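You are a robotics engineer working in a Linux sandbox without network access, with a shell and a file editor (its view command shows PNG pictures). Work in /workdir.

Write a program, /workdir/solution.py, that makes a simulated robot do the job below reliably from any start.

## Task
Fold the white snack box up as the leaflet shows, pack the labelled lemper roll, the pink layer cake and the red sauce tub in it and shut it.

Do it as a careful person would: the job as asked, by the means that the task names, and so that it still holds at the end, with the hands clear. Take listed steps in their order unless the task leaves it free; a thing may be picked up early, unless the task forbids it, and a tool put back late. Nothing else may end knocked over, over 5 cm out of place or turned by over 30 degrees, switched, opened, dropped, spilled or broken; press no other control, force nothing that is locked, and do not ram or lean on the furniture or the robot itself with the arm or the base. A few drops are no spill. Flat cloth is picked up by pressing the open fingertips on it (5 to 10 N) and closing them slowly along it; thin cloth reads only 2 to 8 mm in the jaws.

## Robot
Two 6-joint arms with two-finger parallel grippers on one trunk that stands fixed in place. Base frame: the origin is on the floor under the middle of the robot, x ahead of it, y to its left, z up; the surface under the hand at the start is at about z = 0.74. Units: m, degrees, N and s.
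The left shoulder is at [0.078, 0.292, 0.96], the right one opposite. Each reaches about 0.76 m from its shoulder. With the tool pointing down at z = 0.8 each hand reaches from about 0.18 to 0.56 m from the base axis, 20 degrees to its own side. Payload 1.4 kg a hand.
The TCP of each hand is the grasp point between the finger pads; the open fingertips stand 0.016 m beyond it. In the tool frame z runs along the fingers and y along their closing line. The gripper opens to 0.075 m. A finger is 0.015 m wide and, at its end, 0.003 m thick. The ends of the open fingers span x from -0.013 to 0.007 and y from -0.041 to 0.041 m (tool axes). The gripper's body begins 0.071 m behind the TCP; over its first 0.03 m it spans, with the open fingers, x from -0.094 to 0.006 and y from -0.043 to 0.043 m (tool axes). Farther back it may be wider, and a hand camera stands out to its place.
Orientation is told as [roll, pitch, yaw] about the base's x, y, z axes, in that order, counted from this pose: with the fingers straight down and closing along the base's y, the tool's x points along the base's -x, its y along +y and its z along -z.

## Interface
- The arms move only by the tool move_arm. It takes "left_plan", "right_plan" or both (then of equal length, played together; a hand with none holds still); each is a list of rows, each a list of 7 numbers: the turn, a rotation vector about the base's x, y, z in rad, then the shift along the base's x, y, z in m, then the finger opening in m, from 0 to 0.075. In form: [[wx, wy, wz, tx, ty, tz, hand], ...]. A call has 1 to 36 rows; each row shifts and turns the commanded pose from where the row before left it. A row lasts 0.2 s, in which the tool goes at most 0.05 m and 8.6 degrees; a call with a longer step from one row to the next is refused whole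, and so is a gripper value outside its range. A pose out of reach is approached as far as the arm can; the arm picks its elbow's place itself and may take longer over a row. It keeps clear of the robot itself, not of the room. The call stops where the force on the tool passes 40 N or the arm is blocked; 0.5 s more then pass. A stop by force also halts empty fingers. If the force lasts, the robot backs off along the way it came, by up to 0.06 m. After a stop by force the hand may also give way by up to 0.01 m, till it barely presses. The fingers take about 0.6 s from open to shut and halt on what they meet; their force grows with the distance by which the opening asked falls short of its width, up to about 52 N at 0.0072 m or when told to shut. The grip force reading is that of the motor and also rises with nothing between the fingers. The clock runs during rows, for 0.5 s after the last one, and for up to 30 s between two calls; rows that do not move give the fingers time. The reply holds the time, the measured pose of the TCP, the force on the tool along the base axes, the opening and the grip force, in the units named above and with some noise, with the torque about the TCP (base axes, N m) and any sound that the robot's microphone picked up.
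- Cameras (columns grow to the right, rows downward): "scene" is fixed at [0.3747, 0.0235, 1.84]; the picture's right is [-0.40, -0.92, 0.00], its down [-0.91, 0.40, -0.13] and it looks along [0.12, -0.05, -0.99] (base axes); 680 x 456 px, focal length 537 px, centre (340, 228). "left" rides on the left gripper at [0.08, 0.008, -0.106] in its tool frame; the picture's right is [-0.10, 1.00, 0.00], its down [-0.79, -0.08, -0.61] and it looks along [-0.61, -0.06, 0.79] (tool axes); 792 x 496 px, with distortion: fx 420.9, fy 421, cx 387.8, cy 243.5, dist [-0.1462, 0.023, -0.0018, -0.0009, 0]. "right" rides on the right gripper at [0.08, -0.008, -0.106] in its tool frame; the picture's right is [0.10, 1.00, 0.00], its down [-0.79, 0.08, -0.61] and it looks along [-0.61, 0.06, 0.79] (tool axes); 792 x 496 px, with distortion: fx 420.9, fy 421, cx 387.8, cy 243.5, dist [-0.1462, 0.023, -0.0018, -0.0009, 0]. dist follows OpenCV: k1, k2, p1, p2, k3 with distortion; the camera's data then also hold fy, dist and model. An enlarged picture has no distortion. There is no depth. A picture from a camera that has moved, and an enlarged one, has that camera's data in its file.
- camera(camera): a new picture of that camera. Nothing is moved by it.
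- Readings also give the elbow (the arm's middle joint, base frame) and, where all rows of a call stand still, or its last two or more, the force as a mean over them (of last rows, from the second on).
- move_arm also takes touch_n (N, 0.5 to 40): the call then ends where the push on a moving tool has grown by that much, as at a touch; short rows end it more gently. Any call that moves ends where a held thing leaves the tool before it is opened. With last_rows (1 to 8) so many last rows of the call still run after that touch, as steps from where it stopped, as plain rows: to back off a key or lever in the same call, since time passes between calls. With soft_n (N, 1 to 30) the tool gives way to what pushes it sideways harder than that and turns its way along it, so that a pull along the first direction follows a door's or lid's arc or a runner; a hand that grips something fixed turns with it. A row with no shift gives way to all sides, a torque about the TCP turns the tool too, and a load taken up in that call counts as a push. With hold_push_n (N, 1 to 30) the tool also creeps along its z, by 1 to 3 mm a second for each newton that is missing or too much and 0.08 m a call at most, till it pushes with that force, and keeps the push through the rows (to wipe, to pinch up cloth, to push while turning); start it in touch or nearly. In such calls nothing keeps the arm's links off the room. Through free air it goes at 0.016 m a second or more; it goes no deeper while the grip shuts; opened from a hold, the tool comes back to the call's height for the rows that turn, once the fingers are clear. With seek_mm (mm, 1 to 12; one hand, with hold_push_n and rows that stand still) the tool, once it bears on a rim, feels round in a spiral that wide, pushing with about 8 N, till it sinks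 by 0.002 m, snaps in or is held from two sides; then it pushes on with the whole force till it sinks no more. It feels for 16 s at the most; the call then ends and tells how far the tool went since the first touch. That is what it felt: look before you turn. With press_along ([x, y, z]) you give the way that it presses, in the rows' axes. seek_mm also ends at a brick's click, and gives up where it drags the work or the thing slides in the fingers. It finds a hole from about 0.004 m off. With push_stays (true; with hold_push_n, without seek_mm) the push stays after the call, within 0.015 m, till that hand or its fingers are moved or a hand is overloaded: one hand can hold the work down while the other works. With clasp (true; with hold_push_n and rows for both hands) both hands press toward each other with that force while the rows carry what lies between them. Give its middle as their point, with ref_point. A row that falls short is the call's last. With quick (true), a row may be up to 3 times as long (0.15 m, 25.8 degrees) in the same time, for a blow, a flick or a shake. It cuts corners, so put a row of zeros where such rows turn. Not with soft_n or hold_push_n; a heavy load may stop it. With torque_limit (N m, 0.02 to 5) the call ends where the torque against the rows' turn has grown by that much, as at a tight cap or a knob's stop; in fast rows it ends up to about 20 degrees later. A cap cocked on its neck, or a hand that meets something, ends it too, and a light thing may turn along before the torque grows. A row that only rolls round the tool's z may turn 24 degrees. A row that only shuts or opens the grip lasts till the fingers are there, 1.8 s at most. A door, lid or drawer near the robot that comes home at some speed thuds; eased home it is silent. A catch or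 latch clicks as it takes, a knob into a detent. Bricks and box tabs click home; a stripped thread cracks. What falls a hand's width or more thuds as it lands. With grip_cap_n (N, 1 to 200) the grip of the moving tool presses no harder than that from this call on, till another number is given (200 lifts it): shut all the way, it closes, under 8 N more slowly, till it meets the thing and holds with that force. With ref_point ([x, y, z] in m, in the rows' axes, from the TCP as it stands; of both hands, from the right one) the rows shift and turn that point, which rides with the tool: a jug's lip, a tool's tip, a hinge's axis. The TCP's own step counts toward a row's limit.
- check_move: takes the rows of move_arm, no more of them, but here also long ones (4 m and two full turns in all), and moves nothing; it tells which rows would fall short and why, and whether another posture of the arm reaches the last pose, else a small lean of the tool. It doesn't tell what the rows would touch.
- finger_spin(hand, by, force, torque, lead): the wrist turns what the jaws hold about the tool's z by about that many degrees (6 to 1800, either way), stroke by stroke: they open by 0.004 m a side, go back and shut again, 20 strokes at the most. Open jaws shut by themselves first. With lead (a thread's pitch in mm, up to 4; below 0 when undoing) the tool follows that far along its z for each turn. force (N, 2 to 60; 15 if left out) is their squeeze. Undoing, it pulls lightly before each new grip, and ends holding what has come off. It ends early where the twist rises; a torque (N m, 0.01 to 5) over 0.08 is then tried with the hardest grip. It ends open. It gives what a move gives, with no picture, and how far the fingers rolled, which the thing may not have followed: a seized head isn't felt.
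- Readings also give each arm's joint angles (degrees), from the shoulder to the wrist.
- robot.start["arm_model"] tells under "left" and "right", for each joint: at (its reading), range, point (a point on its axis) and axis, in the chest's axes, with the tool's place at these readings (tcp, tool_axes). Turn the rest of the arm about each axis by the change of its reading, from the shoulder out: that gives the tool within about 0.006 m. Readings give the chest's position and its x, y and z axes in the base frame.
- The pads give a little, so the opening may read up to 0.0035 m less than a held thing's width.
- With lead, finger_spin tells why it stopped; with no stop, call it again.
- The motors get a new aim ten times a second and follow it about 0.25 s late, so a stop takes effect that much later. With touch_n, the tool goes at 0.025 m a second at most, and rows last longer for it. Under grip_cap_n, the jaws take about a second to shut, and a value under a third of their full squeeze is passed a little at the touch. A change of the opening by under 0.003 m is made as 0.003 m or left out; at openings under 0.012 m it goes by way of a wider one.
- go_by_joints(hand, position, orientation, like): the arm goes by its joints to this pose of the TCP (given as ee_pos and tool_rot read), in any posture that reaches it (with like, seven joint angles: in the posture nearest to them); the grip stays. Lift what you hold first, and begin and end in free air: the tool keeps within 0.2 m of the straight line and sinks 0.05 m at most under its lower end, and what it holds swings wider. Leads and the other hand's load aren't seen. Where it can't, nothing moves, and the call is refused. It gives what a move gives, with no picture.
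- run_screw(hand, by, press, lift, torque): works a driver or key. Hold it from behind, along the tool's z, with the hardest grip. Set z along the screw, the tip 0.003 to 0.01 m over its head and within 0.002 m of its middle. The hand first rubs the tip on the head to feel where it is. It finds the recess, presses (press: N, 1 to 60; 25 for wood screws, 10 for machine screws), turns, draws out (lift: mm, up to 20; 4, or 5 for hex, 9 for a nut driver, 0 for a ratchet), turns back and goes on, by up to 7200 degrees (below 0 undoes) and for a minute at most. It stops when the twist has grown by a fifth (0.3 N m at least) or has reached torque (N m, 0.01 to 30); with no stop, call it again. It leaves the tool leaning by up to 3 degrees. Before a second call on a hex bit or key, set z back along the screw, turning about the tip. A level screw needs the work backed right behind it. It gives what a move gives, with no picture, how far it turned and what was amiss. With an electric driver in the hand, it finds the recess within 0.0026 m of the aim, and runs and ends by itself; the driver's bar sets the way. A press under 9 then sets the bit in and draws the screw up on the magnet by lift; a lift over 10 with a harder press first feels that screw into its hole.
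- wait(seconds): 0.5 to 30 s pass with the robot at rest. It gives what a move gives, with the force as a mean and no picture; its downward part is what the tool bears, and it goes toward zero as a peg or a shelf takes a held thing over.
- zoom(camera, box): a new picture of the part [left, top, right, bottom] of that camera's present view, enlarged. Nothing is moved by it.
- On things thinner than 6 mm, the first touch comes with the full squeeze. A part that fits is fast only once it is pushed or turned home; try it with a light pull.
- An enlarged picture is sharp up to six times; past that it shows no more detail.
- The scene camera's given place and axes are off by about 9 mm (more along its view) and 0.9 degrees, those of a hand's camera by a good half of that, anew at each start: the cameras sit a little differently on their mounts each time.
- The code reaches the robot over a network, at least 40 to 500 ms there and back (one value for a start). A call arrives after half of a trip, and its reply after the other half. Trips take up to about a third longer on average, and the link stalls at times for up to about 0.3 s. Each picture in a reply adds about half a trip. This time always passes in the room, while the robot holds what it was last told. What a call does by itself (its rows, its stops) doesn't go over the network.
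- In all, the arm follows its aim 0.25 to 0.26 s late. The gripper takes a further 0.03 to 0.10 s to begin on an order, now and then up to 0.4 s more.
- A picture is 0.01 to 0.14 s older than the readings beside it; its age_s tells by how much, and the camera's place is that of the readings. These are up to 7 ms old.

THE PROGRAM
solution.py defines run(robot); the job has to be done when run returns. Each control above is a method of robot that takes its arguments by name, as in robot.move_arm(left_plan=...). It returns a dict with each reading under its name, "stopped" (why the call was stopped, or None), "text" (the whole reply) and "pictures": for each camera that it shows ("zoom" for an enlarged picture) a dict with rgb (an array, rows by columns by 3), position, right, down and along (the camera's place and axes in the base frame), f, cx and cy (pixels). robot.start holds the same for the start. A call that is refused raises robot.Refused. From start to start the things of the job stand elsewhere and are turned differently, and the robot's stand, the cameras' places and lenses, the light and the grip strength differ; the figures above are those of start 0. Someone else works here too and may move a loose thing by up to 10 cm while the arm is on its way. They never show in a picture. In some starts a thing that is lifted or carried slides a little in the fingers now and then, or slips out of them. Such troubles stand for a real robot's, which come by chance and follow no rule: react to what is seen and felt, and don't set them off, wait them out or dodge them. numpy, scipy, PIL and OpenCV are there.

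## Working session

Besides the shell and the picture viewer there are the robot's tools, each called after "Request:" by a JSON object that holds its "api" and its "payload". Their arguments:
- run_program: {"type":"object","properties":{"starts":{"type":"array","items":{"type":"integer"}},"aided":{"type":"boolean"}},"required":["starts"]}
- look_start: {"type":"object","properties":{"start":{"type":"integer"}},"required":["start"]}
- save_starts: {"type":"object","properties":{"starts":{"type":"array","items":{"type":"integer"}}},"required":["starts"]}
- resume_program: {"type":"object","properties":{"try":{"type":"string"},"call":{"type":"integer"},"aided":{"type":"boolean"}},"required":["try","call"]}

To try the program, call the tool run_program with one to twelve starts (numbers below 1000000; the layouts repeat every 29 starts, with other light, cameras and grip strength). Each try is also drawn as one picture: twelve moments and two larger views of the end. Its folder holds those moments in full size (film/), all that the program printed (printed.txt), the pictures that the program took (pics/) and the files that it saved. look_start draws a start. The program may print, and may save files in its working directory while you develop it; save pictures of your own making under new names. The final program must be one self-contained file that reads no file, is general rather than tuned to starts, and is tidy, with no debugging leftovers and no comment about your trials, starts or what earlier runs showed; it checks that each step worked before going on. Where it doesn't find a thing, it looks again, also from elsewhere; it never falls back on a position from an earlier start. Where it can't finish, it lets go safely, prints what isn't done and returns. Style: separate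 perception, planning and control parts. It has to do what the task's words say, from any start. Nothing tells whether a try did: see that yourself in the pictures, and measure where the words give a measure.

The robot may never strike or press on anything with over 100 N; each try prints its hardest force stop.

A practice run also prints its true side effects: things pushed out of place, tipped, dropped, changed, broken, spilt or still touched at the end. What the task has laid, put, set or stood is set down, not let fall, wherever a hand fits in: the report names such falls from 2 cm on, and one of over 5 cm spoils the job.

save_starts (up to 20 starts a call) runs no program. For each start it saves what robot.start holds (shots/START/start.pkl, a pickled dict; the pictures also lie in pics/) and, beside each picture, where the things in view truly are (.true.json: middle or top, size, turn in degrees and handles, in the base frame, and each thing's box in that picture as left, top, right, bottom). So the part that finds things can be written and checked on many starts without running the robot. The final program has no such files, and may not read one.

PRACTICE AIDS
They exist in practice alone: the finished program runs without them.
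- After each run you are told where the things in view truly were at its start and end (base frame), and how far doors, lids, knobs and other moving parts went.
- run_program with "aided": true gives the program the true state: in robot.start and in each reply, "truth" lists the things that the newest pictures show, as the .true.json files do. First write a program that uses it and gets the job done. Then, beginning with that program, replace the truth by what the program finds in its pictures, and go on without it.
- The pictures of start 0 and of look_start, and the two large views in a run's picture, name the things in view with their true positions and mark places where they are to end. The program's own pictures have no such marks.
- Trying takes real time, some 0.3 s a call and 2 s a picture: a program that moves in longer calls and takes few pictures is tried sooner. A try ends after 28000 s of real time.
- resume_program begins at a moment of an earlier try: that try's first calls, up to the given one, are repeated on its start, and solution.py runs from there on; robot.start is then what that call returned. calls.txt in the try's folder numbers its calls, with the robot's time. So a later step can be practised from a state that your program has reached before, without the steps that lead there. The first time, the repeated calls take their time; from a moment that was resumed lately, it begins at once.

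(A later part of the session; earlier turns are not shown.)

View /workdir/view/a.png

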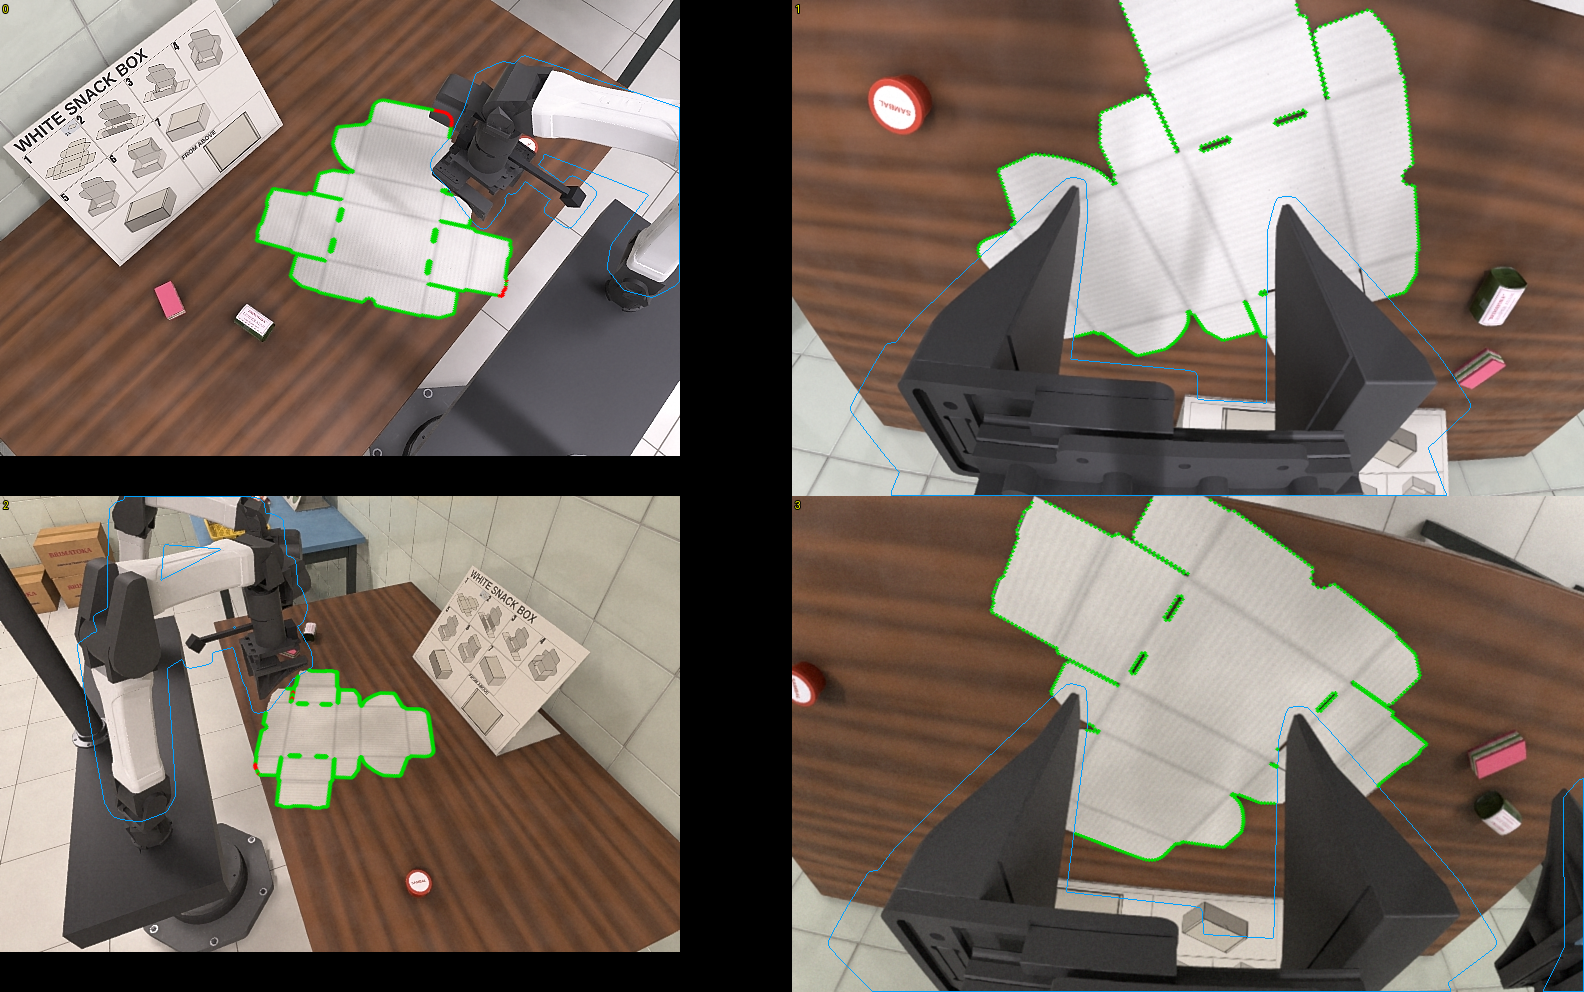

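```bash
cd /workdir; ls; ls src dev tools; cat src/a_math.py; cat src/b_model.py
```

```text
dev
marks
pics
runs
shots
solution.py
src
start0
tools
view
dev:
L.py
__pycache__
fit0.py
kin.py
lib.py

src:
a_math.py
b_model.py
c_vision.py

tools:
calib.py
calib2.py
fingers.py
lag.py
montage.py
rect.py
t_start.py
import numpy as np
import cv2
from scipy.spatial.transform import Rotation

# ----------------------------------------------------------------------------
# Geometry
# ----------------------------------------------------------------------------
MM = 0.001
X, Y, Z = np.eye(3)
HANDS = ('left', 'right')
SIDE = {'left': 1.0, 'right': -1.0}
OTHER = {'left': 'right', 'right': 'left'}
TOOL_DOWN = np.diag([-1.0, 1.0, -1.0])


def vec(*v):
    return np.array(v, float)


def unit(v):
    v = np.asarray(v, float)
    return v / np.linalg.norm(v)


def sind(a):
    return np.sin(np.radians(a))


def cosd(a):
    return np.cos(np.radians(a))


def wrap(a, period=360.0):
    return (a + period / 2) % period - period / 2


def exp_rot(w):
    return cv2.Rodrigues(np.asarray(w, float))[0]


def log_rot(R):
    return Rotation.from_matrix(R).as_rotvec()


def turn(axis, degrees):
    return exp_rot(np.asarray(axis, float) * np.radians(degrees))


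def rot_x(t):
    c, s = np.cos(t), np.sin(t)
    return np.array([[1.0, 0, 0], [0, c, -s], [0, s, c]])


def rot_y(t):
    c, s = np.cos(t), np.sin(t)
    return np.array([[c, 0, s], [0, 1.0, 0], [-s, 0, c]])


def rot_z(t):
    c, s = np.cos(t), np.sin(t)
    return np.array([[c, -s, 0], [s, c, 0], [0, 0, 1.0]])


def from_rpy(rpy):
    return Rotation.from_euler('xyz', rpy, degrees=True).as_matrix() @ TOOL_DOWN


def to_rpy(R):
    return Rotation.from_matrix(R @ TOOL_DOWN).as_euler('xyz', degrees=True)


def tool_frame(z, x=None, y=None):
    """Tool axes with the fingers along z and the x or y axis as near as may be to the one given."""
    z = unit(z)
    if x is not None:
        x = unit(x - z * np.dot(x, z))
        return np.column_stack([x, np.cross(z, x), z])
    y = unit(y - z * np.dot(y, z))
    return np.column_stack([np.cross(y, z), y, z])


# ----------------------------------------------------------------------------
# The arms: yaw, shoulder, elbow, wrist pitch, wrist yaw, roll
# ----------------------------------------------------------------------------
UPPER_ARM, FOREARM, FOREARM_BEND, WRIST = 0.264, 0.25224, np.radians(13.76), 0.074
WRIST_TO_TCP = vec(0.0443, 0.0, 0.166)
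JOINT_RANGE = np.radians([[-148, 173], [-88, 118], [22, 175], [-88, 88], [2, 178], [-118, 118]])
JOINT_STIFFNESS = vec(80, 80, 80, 10, 10, 10)


def arm_links(hand, q):
    """TCP, tool axes, and a point on and the direction of each joint's axis."""
    s = SIDE[hand]
    p0 = vec(0.06, 0.3 * s, 0.96)
    R1 = rot_z(-s * q[0])
    p1 = p0 + 0.02 * R1[:, 0]
    p2 = p1 + UPPER_ARM * (R1 @ rot_y(q[1]))[:, 2]
    p3 = p2 + FOREARM * (R1 @ rot_y(q[1] + q[2] - FOREARM_BEND))[:, 2]
    R4 = R1 @ rot_y(q[1] + q[2] + q[3])
    p4 = p3 + WRIST * R4[:, 2]
    R5 = R4 @ rot_x(-s * (q[4] - np.pi / 2))
    R = R5 @ rot_z(-s * q[5])
    axes = np.array([-s * Z, R1[:, 1], R1[:, 1], R1[:, 1], -s * R4[:, 0], -s * R5[:, 2]])
    return p4 + R @ WRIST_TO_TCP, R, np.array([p0, p1, p2, p3, p4, p4]), axes


def forward(hand, q):
    return arm_links(hand, q)[:2]


def jacobian(hand, q):
    p, _, points, axes = arm_links(hand, q)
    return np.vstack([np.cross(axes, p - points).T, axes.T])


def inverse(hand, p, R):
    s = SIDE[hand]
    w = p - R @ WRIST_TO_TCP - vec(0.06, 0.3 * s, 0.96)
    yaw = np.arctan2(w[1], w[0])
    M = rot_z(-yaw) @ R
    swing = -np.arcsin(np.clip(M[1, 2], -1, 1))
    pitch = np.arctan2(M[0, 2], M[2, 2])
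    if pitch < -1.0:
        pitch += 2 * np.pi
    N = rot_x(-swing) @ rot_y(-pitch) @ M
    out = np.hypot(w[0], w[1]) - 0.02 - WRIST * np.sin(pitch)
    up = w[2] - WRIST * np.cos(pitch)
    c = (out ** 2 + up ** 2 - UPPER_ARM ** 2 - FOREARM ** 2) / (2 * UPPER_ARM * FOREARM)
    if abs(c) > 1:
        return None
    bend = np.arccos(c)
    shoulder = np.arctan2(out, up) - np.arctan2(FOREARM * np.sin(bend), UPPER_ARM + FOREARM * c)
    elbow = bend + FOREARM_BEND
    return vec(-s * yaw, shoulder, elbow, pitch - shoulder - elbow, np.pi / 2 - s * swing,
               -s * np.arctan2(N[1, 0], N[0, 0]))


def joint_margin(q):
    """Degrees left to the nearest joint limit; below zero out of reach."""
    if q is None:
        return -99.0
    return np.degrees(min((q - JOINT_RANGE[:, 0]).min(), (JOINT_RANGE[:, 1] - q).min()))


# ----------------------------------------------------------------------------
# The carton. Its frame: x to the right wall, y to the lid, z up from the table; lengths in mm.
# ----------------------------------------------------------------------------
TABLE = 0.74
HALF_CARD = 1.5


class Panel:
    """One face of the blank: its crease (a point and the direction away from it) and its cut edges."""

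    def __init__(self, parent, crease, away, *cuts):
        self.parent = parent
        self.crease = vec(*crease, HALF_CARD)
        self.away = vec(*away, 0)
        self.axis = np.cross(self.away, Z)
        self.cuts = [np.array(c, float) for c in cuts]
        corners = np.vstack(self.cuts).astype(np.float32)
        self.hull = cv2.convexHull(corners, clockwise=False)[:, 0].astype(float)

    def mirrored(self, sx, sy, parent):
        flip = vec(sx, sy)
        cuts = [(c * flip)[::int(sx * sy)] for c in self.cuts]
        return Panel(parent, self.crease[:2] * flip, self.away[:2] * flip, *cuts)


def arc(cx, cy, r, a0, a1, n):
    return [(cx + r * cosd(a), cy + r * sind(a)) for a in np.linspace(a0, a1, n)]


def carton_panels():
    """All panels, parents first. Cut edges run with the card on their left."""
    slots = [[(x - 2.6, y - 13.1), (x - 2.6, y + 13.1), (x + 2.6, y + 13.1), (x + 2.6, y - 13.1), (x - 2.6, y - 13.1)]
             for x in (-91.3, 91.3) for y in (-32.2, 32.2)]
    corners = [[(98.2 * sx, 61.5 * sy)] for sx in (-1, 1) for sy in (-1, 1)]
    P = {'base': Panel(None, (0, 0), (0, 1), *slots, *corners)}
    P['front'] = Panel('base', (0, -61.5), (0, -1), [(-95, -126), (-11, -126)], arc(0, -126, 11, 180, 0, 7),
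                       [(11, -126), (95, -126)], [(95, -61.5)], [(-95, -61.5)])
    P['back'] = Panel('base', (0, 61.5), (0, 1), [(95, 126.5), (87, 126.5)], [(-87, 126.5), (-95, 126.5)],
                      [(95, 61.5)], [(-95, 61.5)])
    P['lid'] = Panel('back', (0, 126.5), (0, 1), [(87, 126.5)], [(-87, 126.5)], [(87, 239.4), (87, 246), (82, 246)],
                     [(-82, 246), (-87, 246), (-87, 239.4)])
    P['flap'] = Panel('lid', (0, 246), (0, 1), [(82, 246)] + arc(60, 282.5, 22, 0, 90, 5)
                      + arc(-60, 282.5, 22, 90, 180, 5) + [(-82, 246)])
    ear = Panel(None, (95, 0), (1, 0), [(95, 64.8), (147.8, 64.8), (151.7, 68.8), (151.7, 108.3), (127, 122), (95, 124)])
    outer = Panel(None, (98.2, 0), (1, 0), [(98.2, -62.9), (163.3, -62.9), (163.3, -58.6)],
                  [(163.3, 58.6), (163.3, 62.9), (98.2, 62.9)])
    rim = Panel(None, (163.3, 0), (1, 0), [(163.3, -58.6), (170, -58.6)], [(170, 58.6), (163.3, 58.6)])
    tab = [(232, 20.3), (235, 22.3), (235, 42.3), (232, 44.5)]
    inner = Panel(None, (170, 0), (1, 0), [(170, -58.6), (232, -55.7)] + [(x, -y) for x, y in tab[::-1]] + tab
                  + [(232, 55.7), (170, 58.6)])
    wing = Panel(None, (87, 0), (1, 0), [(87, 129.2), (95.3, 130.6), (104.7, 134.6), (114.3, 141.6), (124, 151.7),
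                                         (133, 163.2), (142.3, 179.6), (142.3, 219.4), (87, 239.4)])
    for s in (1, -1):
        P['front ear', s] = ear.mirrored(s, -1, 'front')
        P['back ear', s] = ear.mirrored(s, 1, 'back')
        P['outer', s] = outer.mirrored(s, 1, 'base')
        P['rim', s] = rim.mirrored(s, 1, ('outer', s))
        P['inner', s] = inner.mirrored(s, 1, ('rim', s))
        P['wing', s] = wing.mirrored(s, 1, 'lid')
    return P


PANELS = carton_panels()
NAMES = list(PANELS)
CREASES = NAMES[1:]


def creases_above(name):
    return [] if name == 'base' else creases_above(PANELS[name].parent) + [name]


MOVED_BY = np.array([[c in creases_above(n) for c in CREASES] for n in NAMES])


class Carton:
    """Where the carton lies on the table and how far each crease is bent (degrees)."""

    def __init__(self, centre, yaw, bends=None):
        self.centre = vec(centre[0], centre[1], TABLE)
        self.yaw = yaw
        self.bends = dict.fromkeys(CREASES, 0.0) if bends is None else dict(bends)

    def bent(self, bends):
        return Carton(self.centre, self.yaw, {**self.bends, **bends})

    @property
    def axes(self):
        return rot_z(np.radians(self.yaw))

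    def at(self, x, y, z=0.0):
        return self.centre + self.axes @ vec(x, y, z) * MM

    def local(self, p):
        return (p - self.centre) @ self.axes / MM

    def frames(self):
        """For each panel (R, t): its point p of the flat blank (mm) is at R p MM + t."""
        F = {'base': (self.axes, self.centre)}
        for name in CREASES:
            panel = PANELS[name]
            R, t = F[panel.parent]
            fold = turn(panel.axis, self.bends[name])
            F[name] = (R @ fold, t + R @ (panel.crease - fold @ panel.crease) * MM)
        return F

    def on(self, name, x, y, z=HALF_CARD):
        R, t = self.frames()[name]
        return R @ vec(x, y, z) * MM + t

    def normal(self, name):
        """The direction in which a panel's inner face looks."""
        return self.frames()[name][0][:, 2]


# ----------------------------------------------------------------------------
# The robot's shape, as convex pieces given by their corners
# ----------------------------------------------------------------------------
def cuboid(xs, ys, zs):
    return np.array([(x, y, z) for x in xs for y in ys for z in zs], float)


def rod(a, b, radius):
    axis = unit(b - a)
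    u = unit(np.cross(axis, X if abs(axis[0]) < 0.7 else Y))
    ring = np.array([cosd(t) * u + sind(t) * np.cross(axis, u) for t in range(0, 360, 45)]) * radius
    return np.vstack([a + ring, b + ring])


FINGER = [np.array([(5, 0, 16), (-8, 0, 15), (6, 3, 15), (-8, 3, 15), (11, 0, -58), (11, 22, -58), (-59, 0, -58), (-59, 16, -58)], float),
          np.array([(11, 0, -58), (11, 22, -58), (-59, 0, -58), (-59, 16, -58), (12, 0, -72), (12, 23, -72), (-90, 0, -72), (-90, 16, -72)], float)]
PALM = [cuboid((-94, 6), (-50, 50), (-92, -71)), rod(vec(-44, 0, -90), vec(-44, 0, -140), 32)]
CAMERA_MOUNT = [rod(vec(-20, 0, -125), vec(85, 0, -118), 7), cuboid((74, 104), (-20, 20), (-132, -102))]


def gripper_pieces(opening):
    """The gripper's pieces in the tool frame (m): fingers, palm, camera."""
    fingers = [(piece + vec(0, opening / MM / 2, 0)) * vec(1, s, 1) for piece in FINGER for s in (1, -1)]
    return [piece * MM for piece in fingers + PALM + CAMERA_MOUNT]


def slider_piece(opening, hand):
    """The plate that carries one finger and reaches across the hand camera's view."""
    ends = (vec(-38, 24) + opening / MM / 2) * SIDE[hand]
    return cuboid((-20, 12), ends, (-80, -66)) * MM


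def arm_pieces(hand, q):
    _, _, joints, axes = arm_links(hand, q)
    drum = [rod(joints[4] - 0.04 * axes[4], joints[4] + 0.04 * axes[4], 0.042)]
    return drum + [rod(joints[i], joints[i + 1], 0.045) for i in (3, 2, 1)]
```

```bash
cd /workdir; cat src/c_vision.py
```

```text
# ----------------------------------------------------------------------------
# Perception
# ----------------------------------------------------------------------------
class View:
    """A picture and the camera that took it."""

    def __init__(self, picture, camera, joints, openings):
        self.camera, self.joints, self.openings = camera, dict(joints), dict(openings)
        self.rgb = np.asarray(picture['rgb'])
        self.place = np.array(picture['position'], float)
        u, _, vt = np.linalg.svd(np.column_stack([picture['right'], picture['down'], picture['along']]))
        self.axes = u @ vt
        self.given = (self.place, self.axes)
        self.focal = vec(picture['f'], picture.get('fy', picture['f']))
        self.centre = vec(picture['cx'], picture['cy']) - 0.5
        self.lens = np.array(picture.get('dist', np.zeros(5)), float)
        self.size = vec(*self.rgb.shape[1::-1])

    def project(self, points):
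        """Pixels and depths of points; the depth is zero for points far outside the view."""
        c = (np.asarray(points) - self.place) @ self.axes
        x, y = np.moveaxis(c[..., :2] / np.maximum(c[..., 2:], 1e-3), -1, 0)
        r2 = x * x + y * y
        k1, k2, p1, p2, _ = self.lens
        scale = 1 + k1 * np.minimum(r2, 2.5) + k2 * np.minimum(r2, 2.5) ** 2
        bent = np.stack([x * scale + 2 * p1 * x * y + p2 * (r2 + 2 * x * x),
                         y * scale + p1 * (r2 + 2 * y * y) + 2 * p2 * x * y], -1)
        bent = np.where((r2 < 2.5)[..., None], bent, np.stack([x, y], -1) * scale[..., None])
        return bent * self.focal + self.centre, np.where(r2 < 2.5, c[..., 2], 0.0)

    def rays(self, pixels):
        matrix = np.array([[self.focal[0], 0, self.centre[0]], [0, self.focal[1], self.centre[1]], [0, 0, 1]])
        flat = cv2.undistortPointsIter(np.asarray(pixels, float).reshape(-1, 1, 2), matrix, self.lens, None, None,
                                       (cv2.TERM_CRITERIA_COUNT, 20, 0))[:, 0]
        return np.column_stack([flat, np.ones(len(flat))]) @ self.axes.T

    def on_level(self, pixels, z):
        d = self.rays(pixels)
        return self.place + d * ((z - self.place[2]) / np.minimum(d[:, 2:], -1e-6))

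    def inside(self, pixels, border=3):
        return ((pixels >= border) & (pixels < self.size - 1 - border)).all(-1)

    def cover(self, pieces, grow=0):
        """Mask of the pixels that convex pieces hide."""
        mask = np.zeros(self.rgb.shape[:2], np.uint8)
        for corners in pieces:
            pairs = (corners[:, None] + (corners - corners[:, None]) * np.linspace(0, 0.5, 4)[:, None, None, None])
            points = pairs.reshape(-1, 3)
            points = points[(points - self.place) @ self.axes[:, 2] > 0.02]
            if len(points) > 2:
                pixels = np.clip(self.project(points)[0], -4000, 4000).round().astype(np.int32)
                cv2.fillConvexPoly(mask, cv2.convexHull(pixels), 1)
        if grow:
            mask = cv2.dilate(mask, cv2.getStructuringElement(cv2.MORPH_ELLIPSE, (2 * grow + 1, 2 * grow + 1)))
        return mask > 0


def edge_samples(spacing=4.0):
    """Points along all cut edges: panel number, place, direction along the edge."""
    rows = []
    for i, name in enumerate(NAMES):
        for cut in PANELS[name].cuts:
            for a, b in zip(cut, cut[1:]):
                n = int(round(np.linalg.norm(b - a) / spacing))
                rows += [(i, *(a + (b - a) * (k + 0.5) / n), HALF_CARD, *unit(b - a), 0) for k in range(n)]
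    rows = np.array(rows)
    return rows[:, 0].astype(int), rows[:, 1:4], rows[:, 4:7]


EDGE_PANEL, EDGE_POINT, EDGE_ALONG = edge_samples()


def behind_card(frames, origin, points, sign):
    """Whether a panel lies between the points and the origin (sign -1) or beyond the points (sign 1)."""
    hit = np.zeros(len(points), bool)
    for name in NAMES:
        R, t = frames[name]
        o, p = (origin - t) @ R / MM, (points - t) @ R / MM
        face = HALF_CARD + np.copysign(HALF_CARD, o[2] - HALF_CARD)
        drop = o[2] - p[:, 2]
        share = (o[2] - face) / np.where(abs(drop) < 1e-9, 1e-9, drop)
        cross = o[:2] + (p[:, :2] - o[:2]) * share[:, None]
        hull = PANELS[name].hull
        side = np.roll(hull, -1, 0) - hull
        inward = np.column_stack([-side[:, 1], side[:, 0]]) / np.linalg.norm(side, axis=1)[:, None]
        within = (cross @ inward.T - (hull * inward).sum(1) > -0.3).all(1)
        hit |= within & (share > 0) & (sign * (share - 1) * np.linalg.norm(p - o, axis=1) > 1.0)
    return hit


def carton_edges(view, carton, hidden):
    """The cut edges that the view should show: points, pixels, outward normals, panels, whether dark lies outside."""
    frames = carton.frames()
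    R = np.array([frames[n][0] for n in NAMES])[EDGE_PANEL]
    t = np.array([frames[n][1] for n in NAMES])[EDGE_PANEL]
    middle = np.einsum('nij,nj->ni', R, EDGE_POINT) * MM + t
    along, normal = np.einsum('nij,nj->ni', R, EDGE_ALONG), R[:, :, 2]
    outward = np.cross(along, normal)
    sight = view.place - middle
    sight /= np.linalg.norm(sight, axis=1)[:, None]
    facing = (sight * normal).sum(1)
    points = middle + normal * np.sign(facing)[:, None] * HALF_CARD * MM
    pixels, depth = view.project(points)
    step = view.project(points + along * MM)[0] - pixels
    across = np.column_stack([step[:, 1], -step[:, 0]]) / (np.linalg.norm(step, axis=1)[:, None] + 1e-9)
    across *= np.sign(((view.project(points + outward * MM)[0] - pixels) * across).sum(1))[:, None]
    keep = (depth > 0.02) & view.inside(pixels) & (abs(facing) > 0.08)
    keep[keep] &= ~hidden[tuple(pixels[keep].round().astype(int).T[::-1])]
    keep[keep] &= ~behind_card(frames, view.place, points[keep], -1)
    dark = ~behind_card(frames, view.place, (points + outward * MM)[keep], 1)
    weight = np.minimum(np.linalg.norm(step, axis=1)[keep] * 4 / 6, 1)
    return points[keep], pixels[keep], across[keep], EDGE_PANEL[keep], dark, weight


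def edge_candidates(shade, pixels, across, reach):
    """Steps in brightness along each normal: their offsets and their signed heights (bright inside is positive)."""
    offsets = np.arange(-reach - 2, reach + 3, dtype=np.float32)
    line = pixels[:, None] + across[:, None] * offsets[:, None]
    side = np.column_stack([across[:, 1], -across[:, 0]])[:, None]
    profile = sum(cv2.remap(shade, (line + side * k).astype(np.float32), None, cv2.INTER_LINEAR,
                            borderMode=cv2.BORDER_REPLICATE) for k in (-1.2, 0, 1.2)) / 3
    slope = profile[:, :-2] - profile[:, 2:]
    level = np.maximum(profile[:, :-2], profile[:, 2:])[:, 1:-1] + 8
    sign = np.sign(slope[:, 1:-1])
    before, here, after = slope[:, :-2] * sign, slope[:, 1:-1] * sign, slope[:, 2:] * sign
    peak = (here > before) & (here >= after)
    shift = 0.5 * (after - before) / np.maximum(2 * here - before - after, 1e-6)
    return offsets[2:-2] + np.where(peak, shift, 0), np.where(peak, slope[:, 1:-1] / level, 0)


FINGER_OUTLINE = np.array([(10.5, 21.9, -60.1), (7.3, 6.2, -13.7), (6.1, 2.15, 14.0), (4.2, 0, 15.9), (-8.2, 0, 14.3),
                           (-37.9, 0, -27.6)])
LINK_MASSES = (1.47, 0.98, 0.47, 0.4, 0.6)
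JOINT_GIVE = vec(0.0005, 0.0005, 0.0023, 0.009, 0.012, 0.005)


def finger_edges(opening):
    """Points on the outline of both fingers and the outline's direction there, in the tool frame."""
    counts = (24, 12, 2, 6, 20)
    points = np.vstack([a + np.outer(np.linspace(0.08, 0.92, n), b - a)
                        for a, b, n in zip(FINGER_OUTLINE, FINGER_OUTLINE[1:], counts)]) * MM + Y * opening / 2
    along = np.repeat([unit(d) for d in np.diff(FINGER_OUTLINE, axis=0)], counts, 0)
    flip = vec(1, -1, 1)
    return np.vstack([points, points * flip]), np.vstack([along, -along * flip])


def gravity_torques(hand, q):
    _, R, joints, axes = arm_links(hand, q)
    centres = [*((joints[1:4] + joints[2:5]) / 2), joints[4], joints[4] + 0.07 * R[:, 2]]
    moments = [np.cross(c - joints, -9.81 * m * Z) * (np.arange(6) < k)[:, None]
               for k, c, m in zip(range(2, 7), centres, LINK_MASSES)]
    return (sum(moments) * axes).sum(1)


def pixel_pull(view, points, pixels, across):
    """How far each pixel moves along its normal for each metre that its point moves along x, y, z."""
    return np.stack([((view.project(points + e * 1e-4)[0] - pixels) * across).sum(1) / 1e-4 for e in (X, Y, Z)], 1)


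def settle_on_edges(J, offset, strength, weight, sigmas, information, deviation):
    """Step of the parameters that lays predicted edges on found ones, matching ever more narrowly."""
    step = np.zeros(J.shape[1])
    for sigma in np.repeat(sigmas, 2):
        like = strength * np.exp(-0.5 * ((offset - (J @ step)[:, None]) / sigma) ** 2)
        total = like.sum(1)
        target = (like * offset).sum(1) / (total + 1e-9)
        found = total / (total + 0.15)
        w = weight * found / (2 * sigma) ** 2
        H = J.T @ (J * w[:, None]) + information
        step = np.linalg.solve(H, J.T @ (w * target) - information @ deviation)
    return step, H, found


WIDE_SEARCH = ((70, (35, 25, 18, 12)), (25, (10, 7, 5)), (10, (3, 2)), (4, (1.3, 1, 1)))


class Estimate:
    """What is known of the cameras' mounts, the joints' offsets and the carton, with its covariance."""
    MOUNT = {'left': slice(0, 6), 'right': slice(6, 12), 'scene': slice(12, 18)}
    OFFSETS = {'left': slice(18, 24), 'right': slice(24, 30)}
    PLACE, BENDS, SIZE = slice(30, 33), slice(33, 33 + len(CREASES)), 33 + len(CREASES)

    def __init__(self):
        self.x = np.zeros(self.SIZE)
        hand = [0.004, 0.004, 0.006] + [0.007] * 3
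        offsets = list(np.radians([0.8, 1.0, 1.3, 2.2, 1.3, 1.8]))
        self.cov = np.diag(np.square(2 * hand + [0.007, 0.007, 0.012] + [0.012] * 3 + 2 * offsets + [1e-4] * (self.SIZE - 30)))

    def carton(self, x=None):
        x = self.x if x is None else x
        place = x[self.PLACE]
        return Carton(place[:2], np.degrees(place[2]), zip(CREASES, np.degrees(x[self.BENDS])))

    def reset(self, i, value, spread):
        self.x[i] = value
        self.cov[i, :] = self.cov[:, i] = 0
        self.cov[i, i] = spread ** 2

    def expect_place(self, centre, yaw, shift, twist):
        for i, value, spread in zip(range(30, 33), (*centre[:2], np.radians(yaw)), (shift, shift, np.radians(twist))):
            self.reset(i, value, spread)

    def doubt_place(self, shift, twist):
        self.cov[self.PLACE, self.PLACE] += np.diag(np.square([shift, shift, np.radians(twist)]))

    def expect_bend(self, crease, degrees, spread):
        self.reset(33 + CREASES.index(crease), np.radians(degrees), np.radians(spread))

    def doubt_bends(self, creases, spread):
        for crease in creases:
            i = 33 + CREASES.index(crease)
            self.cov[i, i] += np.radians(spread) ** 2

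    def bend_spread(self, crease):
        i = 33 + CREASES.index(crease)
        return np.degrees(np.sqrt(self.cov[i, i]))

    def joint_error(self, hand, q, x=None):
        return (self.x if x is None else x)[self.OFFSETS[hand]] + JOINT_GIVE * gravity_torques(hand, q)

    def aim_view(self, view, x=None):
        """Puts the view where its camera truly is; gives the derivative of that pose (shift, turn) by the state."""
        x = self.x if x is None else x
        mount = x[self.MOUNT[view.camera]]
        G = np.zeros((6, self.SIZE))
        if view.camera == 'scene':
            view.place, view.axes = view.given[0] + mount[:3], exp_rot(mount[3:]) @ view.given[1]
            G[:, self.MOUNT['scene']] = np.eye(6)
            return G
        hand, q = view.camera, view.joints[view.camera]
        p0, R0 = forward(hand, q)
        p, R, joints, axes = arm_links(hand, q + self.joint_error(hand, q, x))
        view.place = p + R @ ((view.given[0] - p0) @ R0 + mount[:3])
        view.axes = R @ exp_rot(mount[3:]) @ R0.T @ view.given[1]
        G[:, self.MOUNT[hand]] = np.kron(np.eye(2), R)
        G[:, self.OFFSETS[hand]] = np.vstack([np.cross(axes, view.place - joints).T, axes.T])
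        return G

    def robot_cover(self, view):
        """The pixels that the arms may hide."""
        self.aim_view(view)
        mask = np.zeros(view.rgb.shape[:2], bool)
        for hand in HANDS:
            q = view.joints[hand] + self.joint_error(hand, view.joints[hand])
            p, R = forward(hand, q)
            pieces = [piece @ R.T + p for piece in gripper_pieces(view.openings[hand])]
            if hand == view.camera:
                mask |= view.cover(pieces[:5] + [slider_piece(view.openings[hand], hand) @ R.T + p], 7)
            else:
                mask |= view.cover(pieces + arm_pieces(hand, q), 5)
        return mask

    def learn_mount(self, view):
        """Finds a hand camera's place on its gripper from the outline of the fingers; tells how well that fits."""
        hand, part = view.camera, self.MOUNT[view.camera]
        shade = cv2.GaussianBlur(view.rgb[..., 0].astype(np.float32), (0, 0), 0.6)
        information, x, q = np.linalg.inv(self.cov), self.x.copy(), view.joints[hand]
        local, along = finger_edges(view.openings[hand])
        for reach, sigmas in WIDE_SEARCH:
            G = self.aim_view(view, x)
            p, R = forward(hand, q + self.joint_error(hand, q, x))
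            points = local @ R.T + p
            pixels = view.project(points)[0]
            run = view.project(points + along @ R.T * MM)[0] - pixels
            across = np.column_stack([-run[:, 1], run[:, 0]]) / np.linalg.norm(run, axis=1)[:, None]
            offset, height = edge_candidates(shade, pixels, across, reach)
            pull = pixel_pull(view, points, pixels, across)
            J = np.zeros((len(points), self.SIZE))
            J[:, part] = -np.hstack([pull, np.cross(points - view.place, pull)]) @ G[:, part]
            step, H, found = settle_on_edges(J, offset, np.clip((-height - 0.08) / 0.2, 0, 1), 2.0, sigmas,
                                             information, x - self.x)
            x += step
        if found.mean() > 0.55:
            self.x, self.cov = x, np.linalg.inv(H)
        return found.mean()

    def fit_carton(self, view, hidden, start, search):
        """Fits the state to the carton's edges in a view, beginning at the state `start`."""
        shade = cv2.GaussianBlur(view.rgb[..., 1:].mean(2).astype(np.float32), (0, 0), 0.6)
        wobble = vec(*[0.001] * 3, *[0.003] * 3) * (0.2 if view.camera == 'scene' else 1.0)
        information = np.zeros((self.SIZE + 6,) * 2)
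        information[:-6, :-6], information[-6:, -6:] = np.linalg.inv(self.cov), np.diag(wobble ** -2)
        x, mean = np.r_[start, np.zeros(6)], np.r_[self.x, np.zeros(6)]
        for reach, sigmas in search:
            G = np.hstack([self.aim_view(view, x), np.eye(6)])
            view.place, view.axes = view.place + x[-6:-3], exp_rot(x[-3:]) @ view.axes
            carton = self.carton(x)
            points, pixels, across, panel, dark, weight = carton_edges(view, carton, hidden)
            if len(points) < 12:
                return None
            offset, height = edge_candidates(shade, pixels, across, reach)
            pull = pixel_pull(view, points, pixels, across)
            frames = carton.frames()
            hinges = np.array([frames[c][0] @ PANELS[c].crease * MM + frames[c][1] for c in CREASES])
            axes = np.array([frames[c][0] @ PANELS[c].axis for c in CREASES])
            J = -np.hstack([pull, np.cross(points - view.place, pull)]) @ G
            J[:, self.PLACE] = np.column_stack([pull[:, :2], np.cross(points - carton.centre, pull)[:, 2]])
            J[:, self.BENDS] = (np.cross(axes, points[:, None] - hinges) * pull[:, None]).sum(2) * MOVED_BY[panel]
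            step, H, found = settle_on_edges(J, offset, edge_strength(height, dark), weight, sigmas, information, x - mean)
            x += step
        return Fit(x[:-6], np.linalg.inv(H)[:-6, :-6], pixels, panel, found, weight)

    def accept(self, fit):
        self.x, self.cov = fit.x, (fit.cov + fit.cov.T) / 2


def edge_strength(height, dark):
    return np.where(dark[:, None], np.clip((height - 0.08) / 0.25, 0, 1), np.clip((abs(height) - 0.025) / 0.08, 0, 1))


class Fit:
    def __init__(self, x, cov, pixels, panel, found, weight):
        self.x, self.cov, self.pixels, self.panel, self.found, self.weight = x, cov, pixels, panel, found, weight
        self.score = found @ weight / weight.sum()

    def support(self, name):
        """How many edge points of a panel are in view, and the share of them that was found."""
        w = self.weight * (self.panel == NAMES.index(name))
        return w.sum(), self.found @ w / (w.sum() + 1e-9)


def table_map(view, image, z, cell):
    """The image as it lies on a level; rows run along x from MAP_CORNER, columns along y."""
    x, y = np.meshgrid(np.arange(MAP_CORNER[0], 1.0, cell), np.arange(MAP_CORNER[1], 0.8, cell), indexing='ij')
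    pixels = view.project(np.dstack([x, y, np.full_like(x, z)]))[0].astype(np.float32)
    return cv2.remap(image, pixels, None, cv2.INTER_LINEAR)


MAP_CORNER = vec(-0.1, -0.9)


def find_blank(view, hidden):
    """Centre and yaw at which the flat blank's outline best matches the pale area of a view."""
    cell = 0.004
    rgb = cv2.GaussianBlur(view.rgb.astype(np.float32), (0, 0), 0.7)
    level = np.percentile(rgb.min(2), 92)
    pale = np.clip((rgb.min(2) / level - 0.58) / 0.1, -1, 1) * ~hidden
    pale = table_map(view, pale.astype(np.float32), TABLE + 3 * MM, cell)
    half, best = 82, (-np.inf,)
    for yaw in range(-180, 180, 3):
        shape = np.zeros((2 * half + 1,) * 2, np.uint8)
        for panel in PANELS.values():
            corners = panel.hull @ rot_z(np.radians(yaw))[:2, :2].T * MM / cell + half
            cv2.fillConvexPoly(shape, (corners[:, ::-1] * 16).round().astype(np.int32), 1, shift=4)
        rim = cv2.dilate(shape, np.ones((7, 7), np.uint8)) - shape
        band = shape - cv2.erode(shape, np.ones((7, 7), np.uint8))
        template = (band / band.sum() + shape / shape.sum() - 2 * (rim / rim.sum())).astype(np.float32) / 4
        score = cv2.matchTemplate(pale, template, cv2.TM_CCORR)
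        i, j = np.unravel_index(score.argmax(), score.shape)
        best = max(best, (score[i, j], yaw, *(MAP_CORNER + cell * vec(i + half, j + half))))
    return vec(*best[2:]), best[1], best[0]
```

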